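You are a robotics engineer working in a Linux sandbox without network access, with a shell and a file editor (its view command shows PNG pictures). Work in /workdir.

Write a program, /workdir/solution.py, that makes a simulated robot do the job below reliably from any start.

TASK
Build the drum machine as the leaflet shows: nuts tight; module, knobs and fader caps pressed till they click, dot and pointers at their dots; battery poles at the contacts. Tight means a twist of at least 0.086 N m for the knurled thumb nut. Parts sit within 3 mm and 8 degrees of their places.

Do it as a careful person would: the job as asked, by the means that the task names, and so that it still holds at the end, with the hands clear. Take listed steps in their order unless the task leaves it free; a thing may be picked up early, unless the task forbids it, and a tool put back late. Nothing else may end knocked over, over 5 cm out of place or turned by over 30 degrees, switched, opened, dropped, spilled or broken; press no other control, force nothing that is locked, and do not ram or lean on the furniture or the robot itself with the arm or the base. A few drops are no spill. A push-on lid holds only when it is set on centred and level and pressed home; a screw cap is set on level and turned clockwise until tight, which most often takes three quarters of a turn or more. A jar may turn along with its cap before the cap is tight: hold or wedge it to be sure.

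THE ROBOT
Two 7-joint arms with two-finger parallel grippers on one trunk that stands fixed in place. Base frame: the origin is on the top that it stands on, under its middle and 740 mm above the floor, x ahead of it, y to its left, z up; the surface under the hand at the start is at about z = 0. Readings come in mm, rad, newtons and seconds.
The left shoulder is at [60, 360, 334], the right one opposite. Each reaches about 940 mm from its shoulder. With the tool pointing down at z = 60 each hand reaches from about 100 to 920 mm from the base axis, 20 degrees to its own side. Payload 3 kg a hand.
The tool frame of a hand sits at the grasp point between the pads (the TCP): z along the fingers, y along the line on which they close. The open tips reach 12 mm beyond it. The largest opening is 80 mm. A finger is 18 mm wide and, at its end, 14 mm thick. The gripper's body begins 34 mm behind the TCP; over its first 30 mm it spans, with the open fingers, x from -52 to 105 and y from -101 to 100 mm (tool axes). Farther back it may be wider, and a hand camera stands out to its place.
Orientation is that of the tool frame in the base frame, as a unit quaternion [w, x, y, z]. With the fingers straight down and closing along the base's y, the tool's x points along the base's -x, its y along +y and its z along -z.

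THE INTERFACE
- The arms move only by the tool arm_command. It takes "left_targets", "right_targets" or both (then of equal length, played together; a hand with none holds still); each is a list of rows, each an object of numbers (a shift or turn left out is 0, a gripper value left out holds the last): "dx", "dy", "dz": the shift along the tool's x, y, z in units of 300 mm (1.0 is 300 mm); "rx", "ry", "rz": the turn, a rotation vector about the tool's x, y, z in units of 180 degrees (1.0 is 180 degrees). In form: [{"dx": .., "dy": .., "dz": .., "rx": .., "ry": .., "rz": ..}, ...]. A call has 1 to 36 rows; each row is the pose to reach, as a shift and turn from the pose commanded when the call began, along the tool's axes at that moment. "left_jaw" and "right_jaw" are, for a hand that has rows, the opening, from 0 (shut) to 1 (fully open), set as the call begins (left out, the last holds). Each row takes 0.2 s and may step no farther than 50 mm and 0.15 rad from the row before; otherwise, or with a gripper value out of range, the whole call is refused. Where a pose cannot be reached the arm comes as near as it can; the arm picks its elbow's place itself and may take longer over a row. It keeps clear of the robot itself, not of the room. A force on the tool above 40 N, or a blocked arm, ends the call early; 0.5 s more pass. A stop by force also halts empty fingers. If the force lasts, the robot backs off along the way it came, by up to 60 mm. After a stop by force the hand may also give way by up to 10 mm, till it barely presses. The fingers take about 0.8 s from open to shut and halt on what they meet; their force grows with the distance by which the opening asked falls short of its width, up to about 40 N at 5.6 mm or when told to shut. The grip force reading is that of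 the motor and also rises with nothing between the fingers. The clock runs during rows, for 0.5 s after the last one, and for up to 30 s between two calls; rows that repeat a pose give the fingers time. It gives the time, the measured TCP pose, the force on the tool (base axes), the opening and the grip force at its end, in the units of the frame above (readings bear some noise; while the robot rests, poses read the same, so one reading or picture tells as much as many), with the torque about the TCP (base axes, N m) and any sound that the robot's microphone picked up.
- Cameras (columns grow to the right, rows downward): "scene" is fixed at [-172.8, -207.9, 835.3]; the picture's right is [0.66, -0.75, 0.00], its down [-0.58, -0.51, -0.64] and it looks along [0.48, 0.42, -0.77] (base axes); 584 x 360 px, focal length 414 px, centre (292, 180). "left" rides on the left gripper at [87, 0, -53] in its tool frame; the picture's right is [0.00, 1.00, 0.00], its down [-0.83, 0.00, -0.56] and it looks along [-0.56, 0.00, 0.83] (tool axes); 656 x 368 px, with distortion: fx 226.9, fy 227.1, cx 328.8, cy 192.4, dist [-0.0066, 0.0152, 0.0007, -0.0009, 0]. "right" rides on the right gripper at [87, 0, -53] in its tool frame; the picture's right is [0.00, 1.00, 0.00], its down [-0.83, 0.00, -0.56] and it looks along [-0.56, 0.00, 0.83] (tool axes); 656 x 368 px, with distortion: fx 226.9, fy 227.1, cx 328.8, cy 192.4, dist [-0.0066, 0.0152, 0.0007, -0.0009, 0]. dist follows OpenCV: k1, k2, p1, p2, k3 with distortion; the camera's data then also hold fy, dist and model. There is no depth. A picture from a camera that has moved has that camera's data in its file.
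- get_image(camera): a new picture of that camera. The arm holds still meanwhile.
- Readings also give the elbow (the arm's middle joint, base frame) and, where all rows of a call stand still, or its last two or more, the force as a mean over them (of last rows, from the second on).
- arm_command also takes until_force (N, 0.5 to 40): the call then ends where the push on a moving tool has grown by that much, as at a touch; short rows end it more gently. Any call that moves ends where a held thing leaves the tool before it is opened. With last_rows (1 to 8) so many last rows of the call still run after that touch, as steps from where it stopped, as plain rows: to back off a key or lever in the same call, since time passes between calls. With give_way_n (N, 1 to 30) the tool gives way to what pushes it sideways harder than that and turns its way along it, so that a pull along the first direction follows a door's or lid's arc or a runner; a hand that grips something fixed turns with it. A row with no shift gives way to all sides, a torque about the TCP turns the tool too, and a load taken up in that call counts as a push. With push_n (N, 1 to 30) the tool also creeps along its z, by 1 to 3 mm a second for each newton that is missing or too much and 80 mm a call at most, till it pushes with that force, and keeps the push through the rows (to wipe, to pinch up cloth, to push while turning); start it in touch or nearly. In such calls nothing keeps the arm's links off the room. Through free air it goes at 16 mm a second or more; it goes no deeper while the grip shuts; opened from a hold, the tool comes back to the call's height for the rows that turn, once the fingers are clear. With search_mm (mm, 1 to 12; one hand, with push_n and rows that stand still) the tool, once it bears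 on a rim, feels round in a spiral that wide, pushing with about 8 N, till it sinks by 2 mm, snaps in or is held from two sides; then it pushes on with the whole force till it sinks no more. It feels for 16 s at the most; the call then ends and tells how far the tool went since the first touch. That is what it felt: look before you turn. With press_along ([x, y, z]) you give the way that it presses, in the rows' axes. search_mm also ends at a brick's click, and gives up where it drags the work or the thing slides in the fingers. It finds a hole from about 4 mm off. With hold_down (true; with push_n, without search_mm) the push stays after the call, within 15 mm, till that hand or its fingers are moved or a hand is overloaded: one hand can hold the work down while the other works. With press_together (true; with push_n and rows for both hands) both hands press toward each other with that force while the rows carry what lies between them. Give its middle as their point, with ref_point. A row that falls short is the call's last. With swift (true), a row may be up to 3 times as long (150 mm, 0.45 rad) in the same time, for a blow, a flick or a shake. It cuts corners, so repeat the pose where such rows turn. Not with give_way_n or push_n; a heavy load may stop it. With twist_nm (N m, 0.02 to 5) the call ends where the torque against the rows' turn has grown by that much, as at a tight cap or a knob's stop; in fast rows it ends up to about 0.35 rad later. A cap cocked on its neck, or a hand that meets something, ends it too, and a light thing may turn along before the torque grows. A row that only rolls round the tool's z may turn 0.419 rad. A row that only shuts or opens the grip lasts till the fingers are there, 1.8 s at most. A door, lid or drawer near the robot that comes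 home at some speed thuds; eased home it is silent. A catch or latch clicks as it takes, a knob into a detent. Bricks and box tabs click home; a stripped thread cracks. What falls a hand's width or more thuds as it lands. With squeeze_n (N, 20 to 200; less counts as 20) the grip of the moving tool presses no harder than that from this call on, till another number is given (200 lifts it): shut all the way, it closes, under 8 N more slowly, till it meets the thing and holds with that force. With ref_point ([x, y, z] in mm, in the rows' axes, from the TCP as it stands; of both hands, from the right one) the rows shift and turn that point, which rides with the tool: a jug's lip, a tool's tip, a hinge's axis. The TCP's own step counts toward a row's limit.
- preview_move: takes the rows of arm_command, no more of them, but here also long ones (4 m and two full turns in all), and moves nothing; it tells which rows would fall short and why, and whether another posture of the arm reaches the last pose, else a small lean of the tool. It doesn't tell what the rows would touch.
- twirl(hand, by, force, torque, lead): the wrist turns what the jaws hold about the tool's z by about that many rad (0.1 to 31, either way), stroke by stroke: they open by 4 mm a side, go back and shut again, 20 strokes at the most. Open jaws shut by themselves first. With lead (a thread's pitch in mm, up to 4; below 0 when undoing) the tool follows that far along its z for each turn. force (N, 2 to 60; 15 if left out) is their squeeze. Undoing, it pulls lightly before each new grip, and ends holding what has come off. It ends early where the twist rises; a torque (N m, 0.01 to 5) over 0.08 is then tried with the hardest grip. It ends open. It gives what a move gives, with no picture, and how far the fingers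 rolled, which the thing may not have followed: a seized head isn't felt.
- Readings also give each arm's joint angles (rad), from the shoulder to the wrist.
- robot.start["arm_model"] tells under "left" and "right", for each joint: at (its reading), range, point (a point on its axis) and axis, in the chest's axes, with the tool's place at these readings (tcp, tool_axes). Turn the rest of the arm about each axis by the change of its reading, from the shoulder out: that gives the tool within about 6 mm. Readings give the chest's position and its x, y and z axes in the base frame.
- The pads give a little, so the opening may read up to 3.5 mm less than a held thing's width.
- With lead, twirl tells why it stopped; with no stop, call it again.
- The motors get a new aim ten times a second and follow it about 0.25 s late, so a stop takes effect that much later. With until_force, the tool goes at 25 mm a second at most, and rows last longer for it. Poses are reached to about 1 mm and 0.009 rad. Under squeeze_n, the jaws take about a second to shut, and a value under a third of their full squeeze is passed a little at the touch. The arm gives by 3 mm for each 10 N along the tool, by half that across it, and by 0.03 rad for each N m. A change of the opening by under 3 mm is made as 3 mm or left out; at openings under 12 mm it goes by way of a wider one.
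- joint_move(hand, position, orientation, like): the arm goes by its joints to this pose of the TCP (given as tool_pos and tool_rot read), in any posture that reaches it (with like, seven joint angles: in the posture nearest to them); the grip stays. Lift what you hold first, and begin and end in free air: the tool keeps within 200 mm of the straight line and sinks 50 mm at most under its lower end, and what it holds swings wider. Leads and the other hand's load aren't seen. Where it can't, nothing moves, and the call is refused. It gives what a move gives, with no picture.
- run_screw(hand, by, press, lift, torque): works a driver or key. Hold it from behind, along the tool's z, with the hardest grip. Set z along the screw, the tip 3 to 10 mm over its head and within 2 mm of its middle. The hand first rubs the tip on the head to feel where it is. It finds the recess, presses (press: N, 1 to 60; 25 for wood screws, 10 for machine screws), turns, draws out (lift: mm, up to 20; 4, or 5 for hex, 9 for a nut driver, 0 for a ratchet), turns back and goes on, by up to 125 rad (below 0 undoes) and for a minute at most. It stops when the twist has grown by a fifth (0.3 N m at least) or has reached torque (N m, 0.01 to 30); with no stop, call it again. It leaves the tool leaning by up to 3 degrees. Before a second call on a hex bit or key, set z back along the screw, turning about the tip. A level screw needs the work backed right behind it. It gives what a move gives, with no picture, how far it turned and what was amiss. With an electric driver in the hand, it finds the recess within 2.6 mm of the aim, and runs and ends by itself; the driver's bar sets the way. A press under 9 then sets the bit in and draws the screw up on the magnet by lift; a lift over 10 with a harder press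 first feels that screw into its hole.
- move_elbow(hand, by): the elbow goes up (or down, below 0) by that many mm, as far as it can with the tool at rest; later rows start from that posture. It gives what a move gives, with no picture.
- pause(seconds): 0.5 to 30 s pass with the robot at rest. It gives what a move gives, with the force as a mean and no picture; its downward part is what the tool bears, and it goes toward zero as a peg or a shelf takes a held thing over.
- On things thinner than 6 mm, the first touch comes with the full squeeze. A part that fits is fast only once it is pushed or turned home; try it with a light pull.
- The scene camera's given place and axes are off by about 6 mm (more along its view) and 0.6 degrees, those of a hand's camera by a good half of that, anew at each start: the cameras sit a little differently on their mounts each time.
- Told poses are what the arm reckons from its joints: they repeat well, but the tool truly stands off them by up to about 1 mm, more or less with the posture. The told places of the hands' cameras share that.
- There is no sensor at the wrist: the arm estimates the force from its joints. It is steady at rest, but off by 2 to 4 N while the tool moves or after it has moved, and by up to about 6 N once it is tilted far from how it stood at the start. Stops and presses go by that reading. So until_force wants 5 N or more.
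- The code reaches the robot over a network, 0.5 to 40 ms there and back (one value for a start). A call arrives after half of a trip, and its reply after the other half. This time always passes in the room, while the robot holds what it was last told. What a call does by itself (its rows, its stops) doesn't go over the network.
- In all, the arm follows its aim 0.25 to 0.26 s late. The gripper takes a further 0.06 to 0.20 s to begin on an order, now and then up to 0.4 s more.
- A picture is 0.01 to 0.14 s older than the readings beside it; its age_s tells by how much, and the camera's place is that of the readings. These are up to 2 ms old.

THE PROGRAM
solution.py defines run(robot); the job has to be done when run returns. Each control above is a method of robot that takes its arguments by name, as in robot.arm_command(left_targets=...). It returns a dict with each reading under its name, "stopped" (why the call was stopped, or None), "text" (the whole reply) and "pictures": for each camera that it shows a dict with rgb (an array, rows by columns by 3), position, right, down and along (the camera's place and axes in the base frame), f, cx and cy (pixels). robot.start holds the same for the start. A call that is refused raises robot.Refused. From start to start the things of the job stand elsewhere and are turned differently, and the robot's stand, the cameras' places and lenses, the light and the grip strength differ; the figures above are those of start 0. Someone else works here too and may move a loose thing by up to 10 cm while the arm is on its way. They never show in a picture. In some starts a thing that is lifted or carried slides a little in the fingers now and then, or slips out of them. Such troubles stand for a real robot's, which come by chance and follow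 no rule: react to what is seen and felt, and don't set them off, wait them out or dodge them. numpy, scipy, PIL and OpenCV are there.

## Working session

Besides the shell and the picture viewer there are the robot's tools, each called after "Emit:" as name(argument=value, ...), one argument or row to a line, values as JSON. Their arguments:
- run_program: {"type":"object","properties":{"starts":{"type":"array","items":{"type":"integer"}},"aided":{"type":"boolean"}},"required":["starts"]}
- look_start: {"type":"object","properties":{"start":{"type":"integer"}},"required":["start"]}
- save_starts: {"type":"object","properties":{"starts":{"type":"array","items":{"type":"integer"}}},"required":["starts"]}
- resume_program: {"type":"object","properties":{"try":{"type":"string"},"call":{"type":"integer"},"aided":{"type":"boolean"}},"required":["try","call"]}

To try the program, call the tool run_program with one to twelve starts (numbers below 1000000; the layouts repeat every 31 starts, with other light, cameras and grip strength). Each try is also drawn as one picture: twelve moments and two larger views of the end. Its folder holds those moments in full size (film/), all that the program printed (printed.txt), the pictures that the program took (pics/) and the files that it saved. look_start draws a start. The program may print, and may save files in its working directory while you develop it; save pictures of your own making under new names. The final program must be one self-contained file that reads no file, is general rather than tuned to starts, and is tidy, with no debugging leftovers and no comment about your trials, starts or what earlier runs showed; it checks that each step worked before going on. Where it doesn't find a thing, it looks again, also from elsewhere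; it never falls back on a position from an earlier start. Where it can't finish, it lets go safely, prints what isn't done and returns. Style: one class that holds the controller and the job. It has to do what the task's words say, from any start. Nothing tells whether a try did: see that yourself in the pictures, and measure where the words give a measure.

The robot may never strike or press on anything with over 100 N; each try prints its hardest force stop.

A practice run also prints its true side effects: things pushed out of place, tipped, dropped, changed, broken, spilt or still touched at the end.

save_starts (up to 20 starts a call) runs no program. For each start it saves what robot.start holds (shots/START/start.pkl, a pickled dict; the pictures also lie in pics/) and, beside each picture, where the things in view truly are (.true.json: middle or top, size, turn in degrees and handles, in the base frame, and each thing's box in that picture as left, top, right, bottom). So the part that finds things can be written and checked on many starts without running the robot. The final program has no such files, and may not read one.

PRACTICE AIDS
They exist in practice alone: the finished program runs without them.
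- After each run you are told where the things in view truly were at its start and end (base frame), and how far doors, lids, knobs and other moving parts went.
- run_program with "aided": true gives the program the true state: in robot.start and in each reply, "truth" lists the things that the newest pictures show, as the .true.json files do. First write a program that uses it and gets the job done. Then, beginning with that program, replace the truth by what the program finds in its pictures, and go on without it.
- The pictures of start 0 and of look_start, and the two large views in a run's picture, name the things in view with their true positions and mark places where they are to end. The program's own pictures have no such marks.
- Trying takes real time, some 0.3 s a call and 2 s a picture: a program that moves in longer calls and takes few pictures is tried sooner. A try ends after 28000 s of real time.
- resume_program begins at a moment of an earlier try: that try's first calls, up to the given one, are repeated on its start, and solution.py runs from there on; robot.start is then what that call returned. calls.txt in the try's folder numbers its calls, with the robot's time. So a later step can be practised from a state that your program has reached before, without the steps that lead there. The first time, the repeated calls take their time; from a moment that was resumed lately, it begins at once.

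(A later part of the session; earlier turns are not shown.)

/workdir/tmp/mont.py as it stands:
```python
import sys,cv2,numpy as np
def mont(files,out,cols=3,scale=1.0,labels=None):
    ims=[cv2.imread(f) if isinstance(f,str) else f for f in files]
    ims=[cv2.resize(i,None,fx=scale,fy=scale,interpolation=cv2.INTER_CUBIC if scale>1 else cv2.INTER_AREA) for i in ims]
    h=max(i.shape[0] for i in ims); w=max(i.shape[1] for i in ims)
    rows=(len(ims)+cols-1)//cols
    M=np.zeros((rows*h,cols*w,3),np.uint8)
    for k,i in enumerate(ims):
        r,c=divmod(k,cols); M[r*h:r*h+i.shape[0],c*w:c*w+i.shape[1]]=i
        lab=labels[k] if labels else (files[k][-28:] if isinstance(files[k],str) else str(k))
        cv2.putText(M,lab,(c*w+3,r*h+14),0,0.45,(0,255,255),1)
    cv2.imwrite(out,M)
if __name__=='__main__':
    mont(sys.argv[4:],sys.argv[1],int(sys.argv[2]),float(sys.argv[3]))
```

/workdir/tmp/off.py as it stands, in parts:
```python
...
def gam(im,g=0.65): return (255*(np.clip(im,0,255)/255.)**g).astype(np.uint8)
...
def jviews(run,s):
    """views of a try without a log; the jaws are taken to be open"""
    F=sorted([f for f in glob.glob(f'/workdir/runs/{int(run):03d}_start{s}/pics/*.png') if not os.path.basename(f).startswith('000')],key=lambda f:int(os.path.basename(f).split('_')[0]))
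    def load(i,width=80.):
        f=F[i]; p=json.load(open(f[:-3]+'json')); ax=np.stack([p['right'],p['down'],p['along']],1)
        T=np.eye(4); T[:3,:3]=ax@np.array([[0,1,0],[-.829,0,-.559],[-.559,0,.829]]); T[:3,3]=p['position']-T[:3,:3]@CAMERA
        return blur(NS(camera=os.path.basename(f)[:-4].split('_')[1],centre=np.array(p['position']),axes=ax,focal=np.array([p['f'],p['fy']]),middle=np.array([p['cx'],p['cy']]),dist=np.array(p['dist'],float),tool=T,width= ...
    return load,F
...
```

View /workdir/runs/057_start1035/film.png

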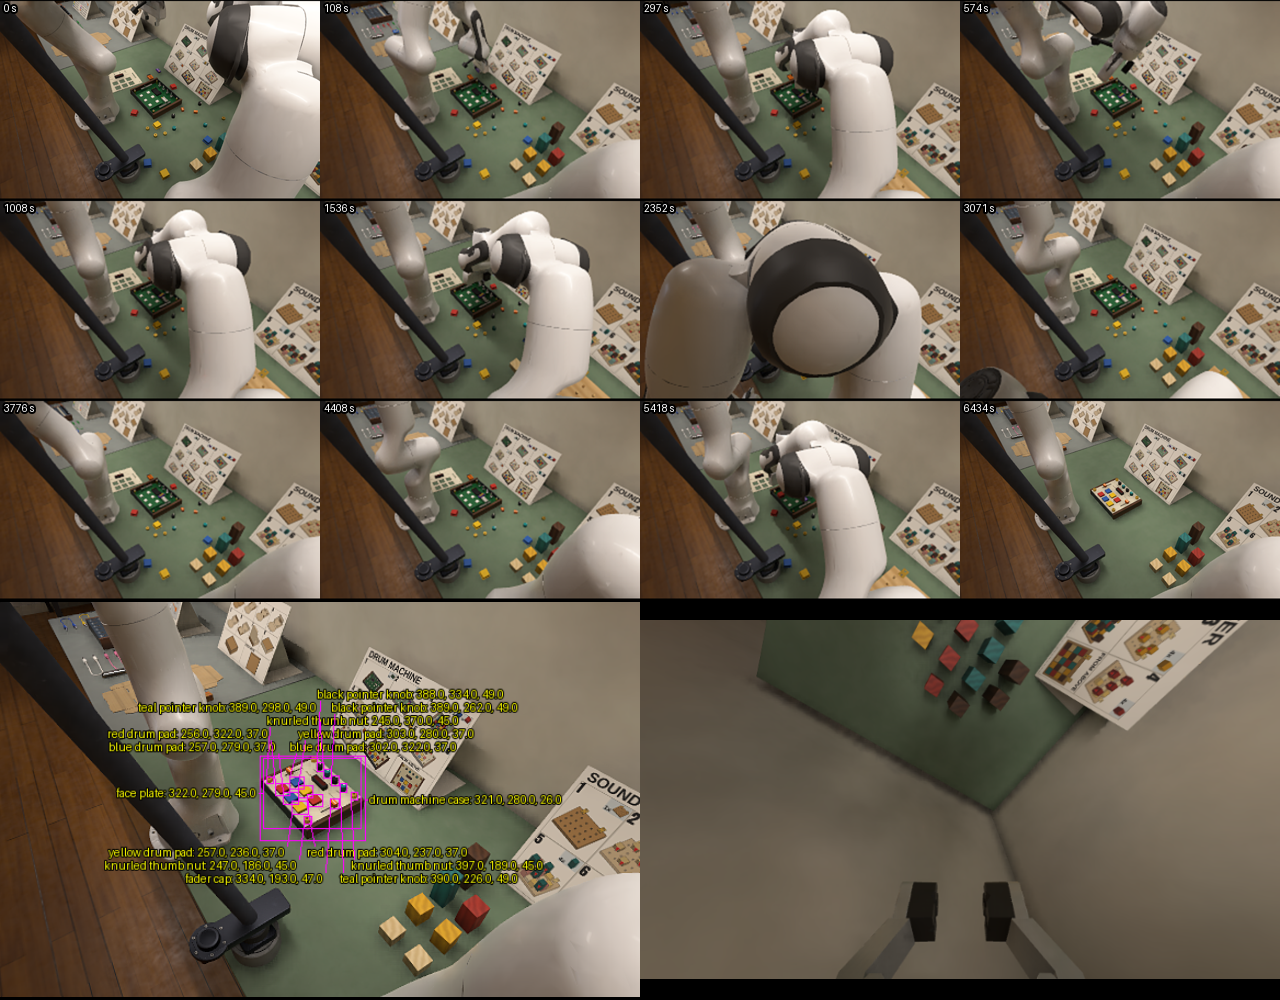

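View /workdir/tmp/a.png

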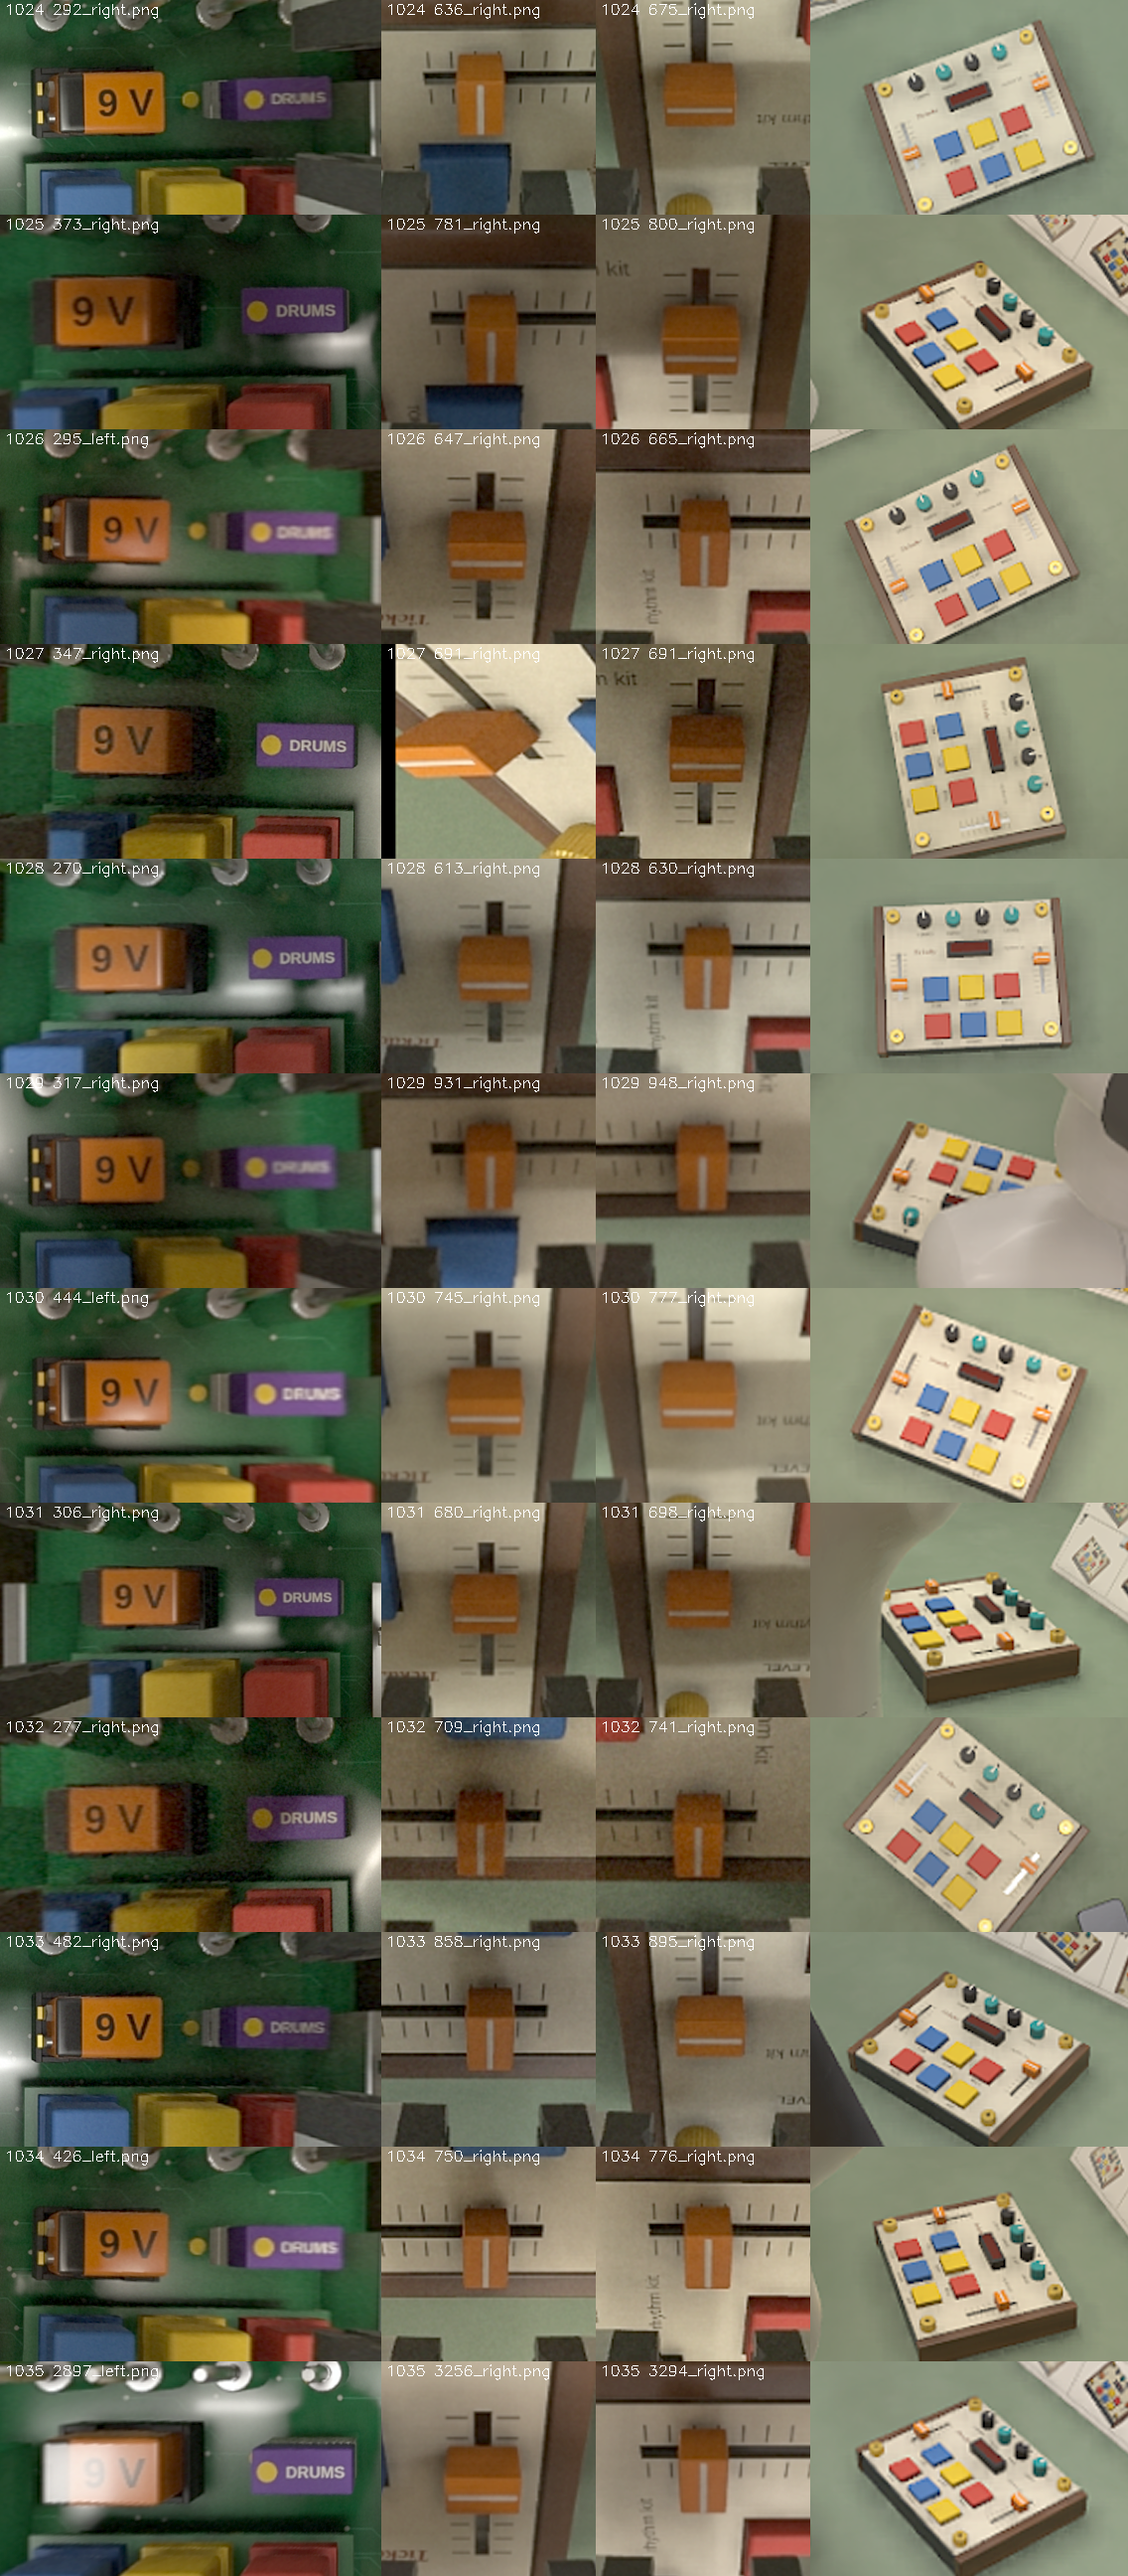

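```bash
cd /workdir; cat tmp/chk.py; cat src/68_stray.py
```

```text
"""chk.py RUN start:x,y,yaw ... -> the case from above, before the plate and at the end"""
from off import *
import sys
b=builder(0); run=sys.argv[1]; rows=[]
def load(f):
    p=json.load(open(f[:-3]+'json')); ax=np.stack([p['right'],p['down'],p['along']],1)
    return NS(camera='left',centre=np.array(p['position']),axes=ax,focal=np.array([p['f'],p['fy']]),middle=np.array([p['cx'],p['cy']]),dist=np.array(p['dist'],float),raw=None,f=f)
for a in sys.argv[2:]:
    s,c=a.split(':'); x,y,yaw=map(float,c.split(',')); case=b._pose(x,y,0,yaw)
    F=sorted([f for f in glob.glob(f'/workdir/runs/{run}_start{s}/pics/*.png') if not os.path.basename(f).startswith('000')],key=lambda f:int(os.path.basename(f).split('_')[0]))
    V=[v for v in map(load,F) if np.linalg.norm(v.centre[:2]-[x,y])<220 and v.centre[2]<260]
    board=[]
    for v in V:
        v.raw=cv2.imread(v.f)[...,::-1].copy()
        im=ortho(b,v,case,(-75,75,10,85),1,15,1).astype(float)
        v.green=((im[...,1]>1.35*im[...,2])&(im[...,1]>1.15*im[...,0])).mean()
    last=max(i for i,v in enumerate(V) if v.green>.2 and i<len(V)-20)
    def shown(v):
        u=b._project(v,b._apply(case,[(-60,29,33),(66,29,33),(0,29,33)])); return (u[:,1]>10).all() and (u[:,1]<250).all() and (u[:,0]>10).all() and (u[:,0]<646).all()
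    cand=[v for v in V[max(last-8,0):last+1] if shown(v) and v.green>.2] or [V[last]]
    ims=[ortho(b,cand[-1],case,(-80,80,-20,70),2.4,33)]; used=[cand[-1]]
    for sx,sy in STEMS:
        def orange(v):
            im=ortho(b,v,case,(sx-8,sx+8,sy-5,sy+5),1,54,1).astype(float); u=b._project(v,b._apply(case,(sx,sy,54)))
            return ((im[...,2]>1.3*im[...,1])&(im[...,1]>1.3*im[...,0])).mean()>.5 and 25<u[0]<630 and 25<u[1]<250
        v=next((v for v in V[::-1][:14] if orange(v)),V[-1]); used.append(v)
        ims.append(crop(b,v,b._apply(case,(sx,sy,48)),54,2))
    im=cv2.imread(sorted(glob.glob(f'/workdir/runs/{run}_start{s}/film/*.png'))[-1])
    p=json.load(open(f'/workdir/runs/{run}_start{s}/pics/000_scene.json')); d=np.array([x,y,40])-p['position']
    u=np.array([d@p['right'],d@p['down']])/(d@p['along'])*p['f']+[p['cx'],p['cy']]; k=im.shape[1]/(2*p['cx']); z=216/(260*p['f']/(d@p['along'])*k)
    ims.append(gam(cv2.warpAffine(im,np.array([[z,0,160-z*u[0]*k],[0,z,108-z*u[1]*k]]),(320,216),flags=cv2.INTER_CUBIC)))
    for im,v in zip(ims,used): cv2.putText(im,f'{s} {os.path.basename(v.f)}',(4,14),0,.5,(255,255,255),1)
    rows.append(np.hstack(ims))
cv2.imwrite('a.png',np.vstack(rows))

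    # ------------------------------------------------------------------ parts that have fallen

    def _middle(self, part):
        """The middle of a part, or of the plate's handle."""
        _, _, foot, top, x, y, _ = SOLIDS[part.kind][part.kind == "plate"]
        return self._apply(part.pose, (x, y, (foot + top) / 2))

    def _standing(self, part):
        """The pose that a part would have if it stood upright on the table where it is."""
        pose = self._pose(*self._middle(part)[:2], 0.0, np.degrees(np.arctan2(*part.pose[1::-1, 0])))
        return pose @ self._pose(*np.negative(SOLIDS[part.kind][part.kind == "plate"][4:6]))

    def _fitted(self):
        """The parts on the case that the plate does not cover."""
        covered = ("module", "battery") * any(step.kind == "plate" for step in self.done)
        return [self._thing(*self._sort(step), self._seat(step)) for step in self.done if step.kind not in covered]

    def _unexplained(self, view, colour, part=None):
        """The patches of a colour that no known thing, other than a given part, accounts for."""
        known = [hull for other in self.loose + self._fitted() if other.colour == colour and other is not part
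                 for hull in self._hulls(other.kind, other.pose)]
        return self._blobs(self._tint(view), colour, ~self._paint(view, known, grow=2), filled=0.25)

    def _suspects(self, view, sort):
        """Where a view may show a part of some sort, on the table or on the case; the likeliest first."""
        case = self._paint(view, self._hulls("case", self.case.pose, BULK))
        matches = [self._match(view, blob, sort[0], 30.0 * self._lookup(case, blob.middle, False))
                   for blob in self._unexplained(view, sort[1])]
        parts = [self._thing(*sort, pose, cover) for cover, pose in matches if cover > 0.3]
        return sorted((part for part in parts if self._mapped(part) < 60), key=lambda part: -part.score)[:3]

    def _find_plate(self, view):
        """The loose plate, however it lies, from its pale patch in a picture; or None."""
        fits = []
        for blob, level in product(self._blobs(self._tint(view), "cream"), (3.0, 30.0, 50.0)):
            outline = np.float32([self._backproject(view, pixel, level)[:2] for pixel in blob.hull])
            middle, sides, yaw = cv2.minAreaRect(outline)
            if 150 < min(sides) and max(sides) < 260:
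                fits += [self._fit(self._part_shots(view, "plate"), self._pose(*middle, level - 3, yaw + turn),
                                   np.eye(6), (9, 6, 4, 3, 2, 2), stiffness=0.1) for turn in range(0, 360, 90)]
        best = max(fits, key=lambda fit: fit.matched, default=None)
        return self._thing("plate", "cream", best.pose, best.share) if best and best.share > 0.6 else None

    def _examine(self, part):
        """Fits a part that may lie anyhow to its outline from three sides; tells whether it is there."""
        middle = self._middle(part)
        ways = self._ring(2, 0)[:, :2].T
        outlines = []
        for view in self._circle(HANDS, self._pose(*middle[:2]), 3):
            blobs = [blob for blob in self._unexplained(view, part.colour, part)
                     if np.linalg.norm(self._backproject(view, blob.middle, middle[2]) - middle) < 30]
            if blobs:
                largest = max(blobs, key=lambda blob: blob.area)
                pieces = [blob.hull for blob in blobs if blob is largest or part.kind == "module"]
                outlines.append((view, (np.vstack(pieces) @ ways).max(0) + 1.0))
        if len(outlines) < 2:
            return False
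        inside = self._apply(np.linalg.inv(part.pose), middle)
        corners = self._corners(*SOLIDS[part.kind]) - inside
        firm = 0.1 if self._aloft(part) else 1.0

        def misses(twist, start):
            """Marks and shadows only cut into an outline, and on the table a part lies on a face."""
            points = self._apply(self._twisted(start, twist), corners)
            beyond = np.concatenate([(self._project(view, points) @ ways).max(0) - reach for view, reach in outlines])
            lift = points[:, 2].min() - np.clip(points[:, 2].min(), 0, SOLIDS[part.kind][0][2] if firm == 1 else 60)
            return np.r_[np.where(beyond > 0, np.log1p(np.abs(beyond)), beyond),
                         np.tile([*firm * twist[3:5] / 4, lift], 3)]

        turns = np.array([[0, 0, 0], [180, 0, 0], [90, 0, 0], [0, 90, 0]])
        starts = [self._pose(*middle, yaw) @ self._twisted(np.eye(4), np.r_[0, 0, 0, turn])
                  for turn in turns for yaw in range(0, 360, 45)]
        fit, start = min(((least_squares(misses, np.zeros(6), loss="soft_l1", args=(start,), max_nfev=30), start)
                          for start in starts), key=lambda pair: pair[0].cost)
        if np.abs(fit.fun).mean() > 1.3:
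            return False
        part.pose = self._twisted(start, fit.x) @ self._pose(*-inside)
        part.astray, part.doubts = True, 0
        if not self._aloft(part):
            self._confirm([view for view, _ in outlines], part)
        return True

    def _confirm(self, views, part):
        """Takes a part to stand upright if most of some pictures show that."""
        copies = [self._thing(*self._sort(part), part.pose) for _ in views]
        upright = [copy for view, copy in zip(views, copies) if self._measure(view, copy)]
        part.astray = part.inverted or 2 * len(upright) < len(views)
        if not part.astray:
            part.pose, part.measured, part.doubts = upright[0].pose, True, 0

    def _look_closer(self, parts):
        """Maps what stands round some parts that no hand can get at."""
        self._relent()
        for part in parts:
            part.doubts += 1
        for part in parts:
            views = self._circle(HANDS, self._pose(*self._middle(part)[:2]), 4)
            self._carve(views)
            if part.kind != "plate" and not part.astray:
                self._confirm(views, part)

    def _aloft(self, part):
        """Whether a part lies on the case, or on something else that is not the table."""
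        points = self._outline("plate", part.pose) if part.kind == "plate" else self._middle(part)[None]
        return bool(self._distance(self.case, points * [1, 1, 0] + [0, 0, 20]).min() < 0 or points[:, 2].min() > 27)

    def _under(self, part):
        """What a hand that takes a part has to come close to."""
        return [part, self.case] if self._aloft(part) else [part]

    def _tipping(self, part, pinch):
        """The tool's lean at which a fallen part is best set down from a pinch, and what that costs.

        A part on its head is to come on its side, any other on its foot or head. It is tipped on the
        way that it went before, and never stood on its end.
        """
        length, width = SOLIDS[part.kind][0][:2]
        upright = abs(part.pose[2, 2])
        on_head = upright > 0.9 and not self._aloft(part)
        onward = (part.pose @ pinch.grip)[:3, 1] @ part.axis * (not 0.35 < upright < 0.9)
        costs = {}
        for end in LEANS[1:]:
            rises = np.abs(self._down(0, 0, 0, 0, end) @ np.linalg.inv(pinch.grip))[2]
            costs[end] = (14 * (rises[2] if on_head else 1 - rises[2] ** 2) + 8 * rises[0] * (0 < width < length)
                          - 6 * onward * np.clip((end - pinch.lean) / 60, -1, 1) + abs(end) / 40)
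        return min(costs.items(), key=lambda pair: pair[1])

    def _right(self, part):
        """Takes a fallen part off the case, or tips it over on to its next side."""
        if part.kind != "plate" and not self._examine(part):
            part.astray, part.doubts = False, part.doubts + 1
            if self._aloft(part):
                self._forget(part)
            return
        if not (part.astray or self._aloft(part)):
            return
        pinches = self._pinches(part)
        for pinch in pinches:
            pinch.end, cost = self._tipping(part, pinch)
            pinch.cost += cost
        pick = self._cheapest(self._reachable(part, pinches, 6))
        if not pick:
            self._look_closer([part])
            raise self.Trouble(f"neither hand can get hold of the fallen {part.kind}")
        if part.astray:
            self._view_from(pick)
        elif not self._hover(pick):
            return
        self._pick_up(pick)
        part.inverted = False
        turn = pick.pinch.end - pick.pinch.lean
        axis = [0, np.sign(turn), 0] if abs(turn) > 40 else part.axis @ self.aim[pick.hand][:3, :3]
        self._put_aside(pick.hand, pick.pinch.end)
        part.axis = self.aim[pick.hand][:3, :3] @ axis
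```

```bash
cd /workdir/tmp; cat > t81.py <<'EOF'
from off import *
load,F=jviews(57,1035)
print(len(F))
P=[]
for i,f in enumerate(F):
    p=json.load(open(f[:-3]+'json')); P.append((os.path.basename(f),np.array(p['position'])))
for i in list(range(16,75)): print(i,P[i][0],P[i][1].round())
low=[i for i,(n,p) in enumerate(P) if p[2]<200]
print(low)
EOF
python3 t81.py
```

```text
661
16 067_left.png [479. 283. 169.]
17 070_left.png [391. 368. 169.]
18 074_left.png [391. 491. 148.]
19 078_left.png [390. 488.  74.]
20 083_left.png [254.  49. 148.]
21 095_right.png [331. -47. 148.]
22 099_right.png [331. -48.  73.]
23 105_right.png [351. 232. 300.]
24 108_right.png [417. 327. 168.]
25 112_right.png [294. 204. 168.]
26 115_right.png [416. 205. 168.]
27 118_right.png [417. 208. 168.]
28 122_right.png [270. 269. 168.]
29 125_right.png [417. 330. 168.]
30 129_right.png [417. 330. 168.]
31 132_right.png [295. 208. 168.]
32 136_right.png [417. 208. 169.]
33 139_right.png [295. 330. 168.]
34 141_right.png [ 171. -141.  440.]
35 144_right.png [391. -61. 440.]
36 146_right.png [ 650. -120.  440.]
37 148_right.png [ 650. -430.  440.]
38 151_right.png [ 441. -400.  440.]
39 153_right.png [ 270. -522.  440.]
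40 156_left.png [230. 651. 441.]
41 159_left.png [441. 640. 441.]
42 161_left.png [651. 521. 441.]
43 164_left.png [650. 190. 442.]
44 166_left.png [401. 270. 441.]
45 168_left.png [170. 160. 441.]
46 181_right.png [295. 208. 168.]
47 184_right.png [417. 330. 168.]
48 188_right.png [417. 208. 168.]
49 191_right.png [417. 208. 168.]
50 194_right.png [269. 269. 168.]
51 198_right.png [418. 330. 168.]
52 201_right.png [294. 208. 169.]
53 203_right.png [ 170. -141.  440.]
54 205_right.png [391. -61. 439.]
55 207_right.png [ 650. -120.  440.]
56 210_right.png [ 649. -431.  440.]
57 212_right.png [ 441. -401.  440.]
58 214_right.png [ 270. -521.  440.]
59 217_left.png [230. 651. 441.]
60 219_left.png [439. 641. 441.]
61 222_left.png [649. 521. 441.]
62 225_left.png [649. 191. 441.]
63 227_left.png [401. 271. 441.]
64 229_left.png [170. 160. 441.]
65 305_right.png [ 27. -35. 168.]
66 310_right.png [-263.   18.  168.]
67 314_right.png [-140. -104.  168.]
68 317_right.png [-140.   19.  168.]
69 320_right.png [-181. -167.  168.]
70 323_right.png [-328. -105.  168.]
71 326_right.png [-328. -229.  168.]
72 335_right.png [442. 269. 168.]
73 338_right.png [356. 182. 168.]
74 341_right.png [356. 356. 168.]
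[12, 13, 14, 15, 16, 17, 18, 19, 20, 21, 22, 24, 25, 26, 27, 28, 29, 30, 31, 32, 33, 46, 47, 48, 49, 50, 51, 52, 65, 66, 67, 68, 69, 70, 71, 72, 73, 74, 75, 76, 77, 78, 91, 92, 93, 94, 95, 96, 97, 98, 111, 112, 113, 114, 115, 116, 117, 130, 131, 132, 140, 141, 142, 143, 144, 145, 146, 159, 160, 161, 162, 163, 164, 165, 166, 167, 180, 181, 182, 183, 184, 185, 186, 192, 193, 194, 202, 203, 204, 205, 206, 207, 208, 220, 221, 222, 224, 225, 226, 227, 228, 229, 230, 231, 232, 239, 240, 241, 243, 244, 245, 246, 247, 248, 249, 255, 256, 257, 259, 260, 261, 263, 264, 265, 272, 273, 274, 280, 281, 282, 284, 285, 286, 287, 288, 289, 290, 296, 297, 298, 305, 306, 307, 308, 309, 310, 311, 313, 314, 315, 326, 327, 328, 339, 340, 341, 343, 344, 345, 346, 347, 348, 349, 355, 356, 357, 360, 361, 362, 368, 369, 370, 371, 372, 373, 374, 380, 381, 382, 385, 386, 387, 388, 389, 390, 396, 397, 398, 399, 400, 401, 402, 408, 409, 411, 418, 419, 420, 421, 422, 423, 424, 430, 431, 432, 435, 436, 437, 443, 444, 445, 446, 447, 448, 449, 455, 456, 457, 458, 459, 461, 462, 463, 464, 465, 466, 468, 469, 470, 471, 472, 473, 474, 477, 481, 482, 483, 484, 485, 486, 487, 494, 495, 496, 497, 498, 500, 501, 502, 507, 508, 509, 510, 511, 512, 513, 519, 521, 522, 523, 525, 526, 527, 528, 529, 531, 535, 536, 537, 538, 539, 540, 541, 542, 543, 544, 545, 546, 547, 548, 549, 550, 551, 552, 553, 554, 555, 556, 557, 558, 559, 560, 561, 562, 563, 564, 565, 566, 567, 568, 569, 570, 571, 572, 573, 574, 575, 576, 577, 578, 579, 580, 581, 582, 583, 584, 585, 586, 587, 588, 590, 591, 592, 593, 594, 595, 596, 597, 598, 599, 601, 602, 603, 604, 605, 606, 607, 608, 609, 610, 611, 612, 613, 614, 615, 616, 617, 618, 619, 620, 621, 622, 623, 624, 625, 626, 627, 628, 629, 630, 631, 632, 633, 634, 635, 636, 637, 638, 639, 640,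 641, 642, 643, 644, 645, 646, 647, 648, 649, 650, 651, 652, 653, 654, 655, 656, 657, 658, 659, 660]
```

```bash
cd /workdir/tmp; cat > t82.py <<'EOF'
from off import *
load,F=jviews(57,1035)
idx=[int(a) for a in sys.argv[1:]]
mont([np.ascontiguousarray(gam(load(k).raw,.8)[::-1,::-1,::-1]) for k in idx],'/workdir/tmp/a.png',3,0.75,[f"{k} {os.path.basename(F[k])}" for k in idx])
EOF
python3 t82.py 20 21 22 23 24 25 28 44 66 69 72 73; sed -n 78,104p ../runs/057_start1035/calls.txt | tr '\n' ';'
```

```text
78 137.8 s arm_command;79 137.8 s get_image;80 138.7 s arm_command;81 140.2 s joint_move;82 144.8 s joint_move;83 146.5 s joint_move;84 146.5 s get_image;85 148.7 s joint_move;86 149.5 s arm_command;87 149.5 s get_image;88 154.4 s joint_move;89 155.1 s arm_command;90 155.1 s get_image;91 158.0 s joint_move;92 158.7 s arm_command;93 158.7 s get_image;94 160.8 s joint_move;95 161.5 s arm_command;96 161.5 s get_image;97 165.4 s joint_move;98 166.1 s arm_command;99 166.1 s get_image;100 172.1 s joint_move;101 172.8 s arm_command;102 172.8 s get_image;103 180.3 s joint_move;104 181.0 s arm_command;
```

View /workdir/tmp/a.png

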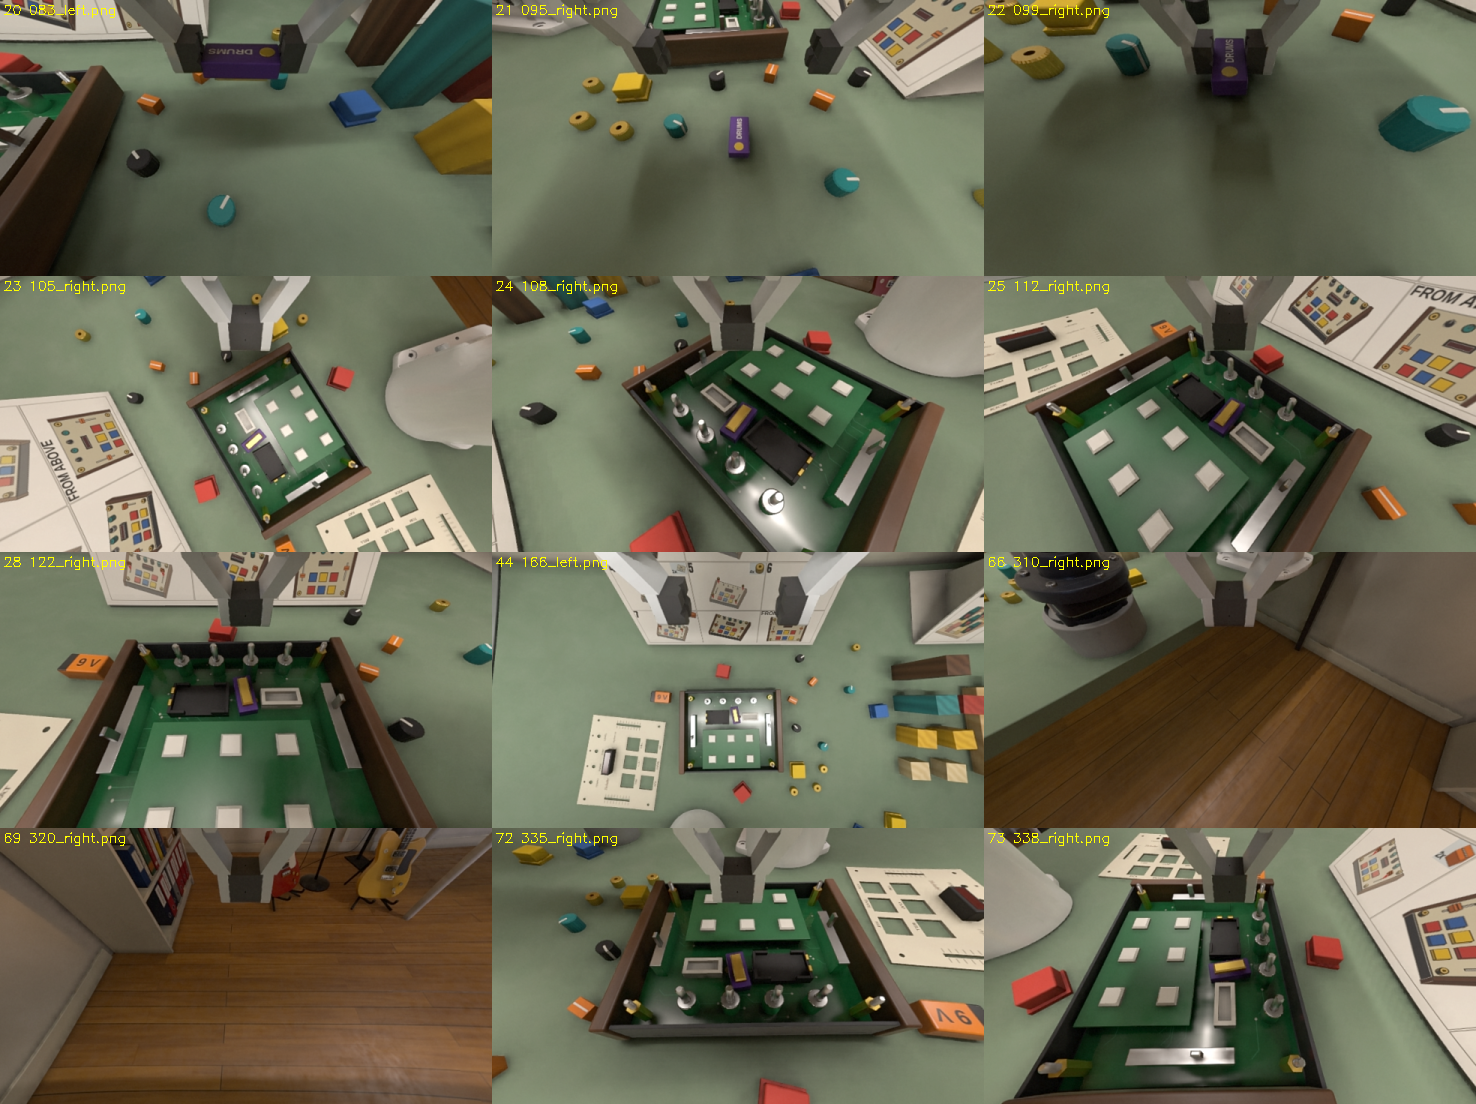

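```bash
cd /workdir/tmp; ls ../runs/057_start1029 ../runs/057_start1029/film | tr '\n' ' '; cat > t83.py <<'EOF'
from off import *
ims=[];lab=[]
for s in range(1024,1036):
    load,F=jviews(57,s)
    Z=[json.load(open(f[:-3]+'json'))['position'][2] for f in F]
    a=[i for i,z in enumerate(Z) if 294<z<306]; c=[i for i,z in enumerate(Z) if 344<z<356]; h=[i for i,z in enumerate(Z) if z>430 and i>18]
    print(s,len(F),'search after a loss',a,'case looked for',c,'wide search',len(h))
    for i in a:
        for k in (i-1,i):
            ims.append(np.ascontiguousarray(gam(load(k).raw,.8)[::-1,::-1,::-1])); lab.append(f'{s} {k}')
mont(ims,'/workdir/tmp/a.png',4,0.56,lab)
EOF
python3 t83.py; cp a.png b.png; python3 t82.py 528 531 535 537 538 539 540 541 542 543 544 545 546 547 548
```

```text
../runs/057_start1029: calls.txt film film.png pics printed.txt solution.py  ../runs/057_start1029/film: 00_0s.png 01_52s.png 02_108s.png 03_174s.png 04_273s.png 05_426s.png 06_651s.png 07_806s.png 08_995s.png 09_1242s.png 10_1529s.png 11_1830s.png 1024 117 search after a loss [] case looked for [] wide search 0
1025 137 search after a loss [38] case looked for [] wide search 1
1026 112 search after a loss [] case looked for [] wide search 0
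1027 105 search after a loss [] case looked for [] wide search 0
1028 113 search after a loss [71] case looked for [] wide search 0
1029 135 search after a loss [74] case looked for [] wide search 0
1030 124 search after a loss [] case looked for [] wide search 0
1031 115 search after a loss [] case looked for [] wide search 0
1032 116 search after a loss [75] case looked for [] wide search 0
1033 146 search after a loss [55] case looked for [] wide search 0
1034 117 search after a loss [] case looked for [] wide search 0
1035 661 search after a loss [23, 589] case looked for [] wide search 256
```

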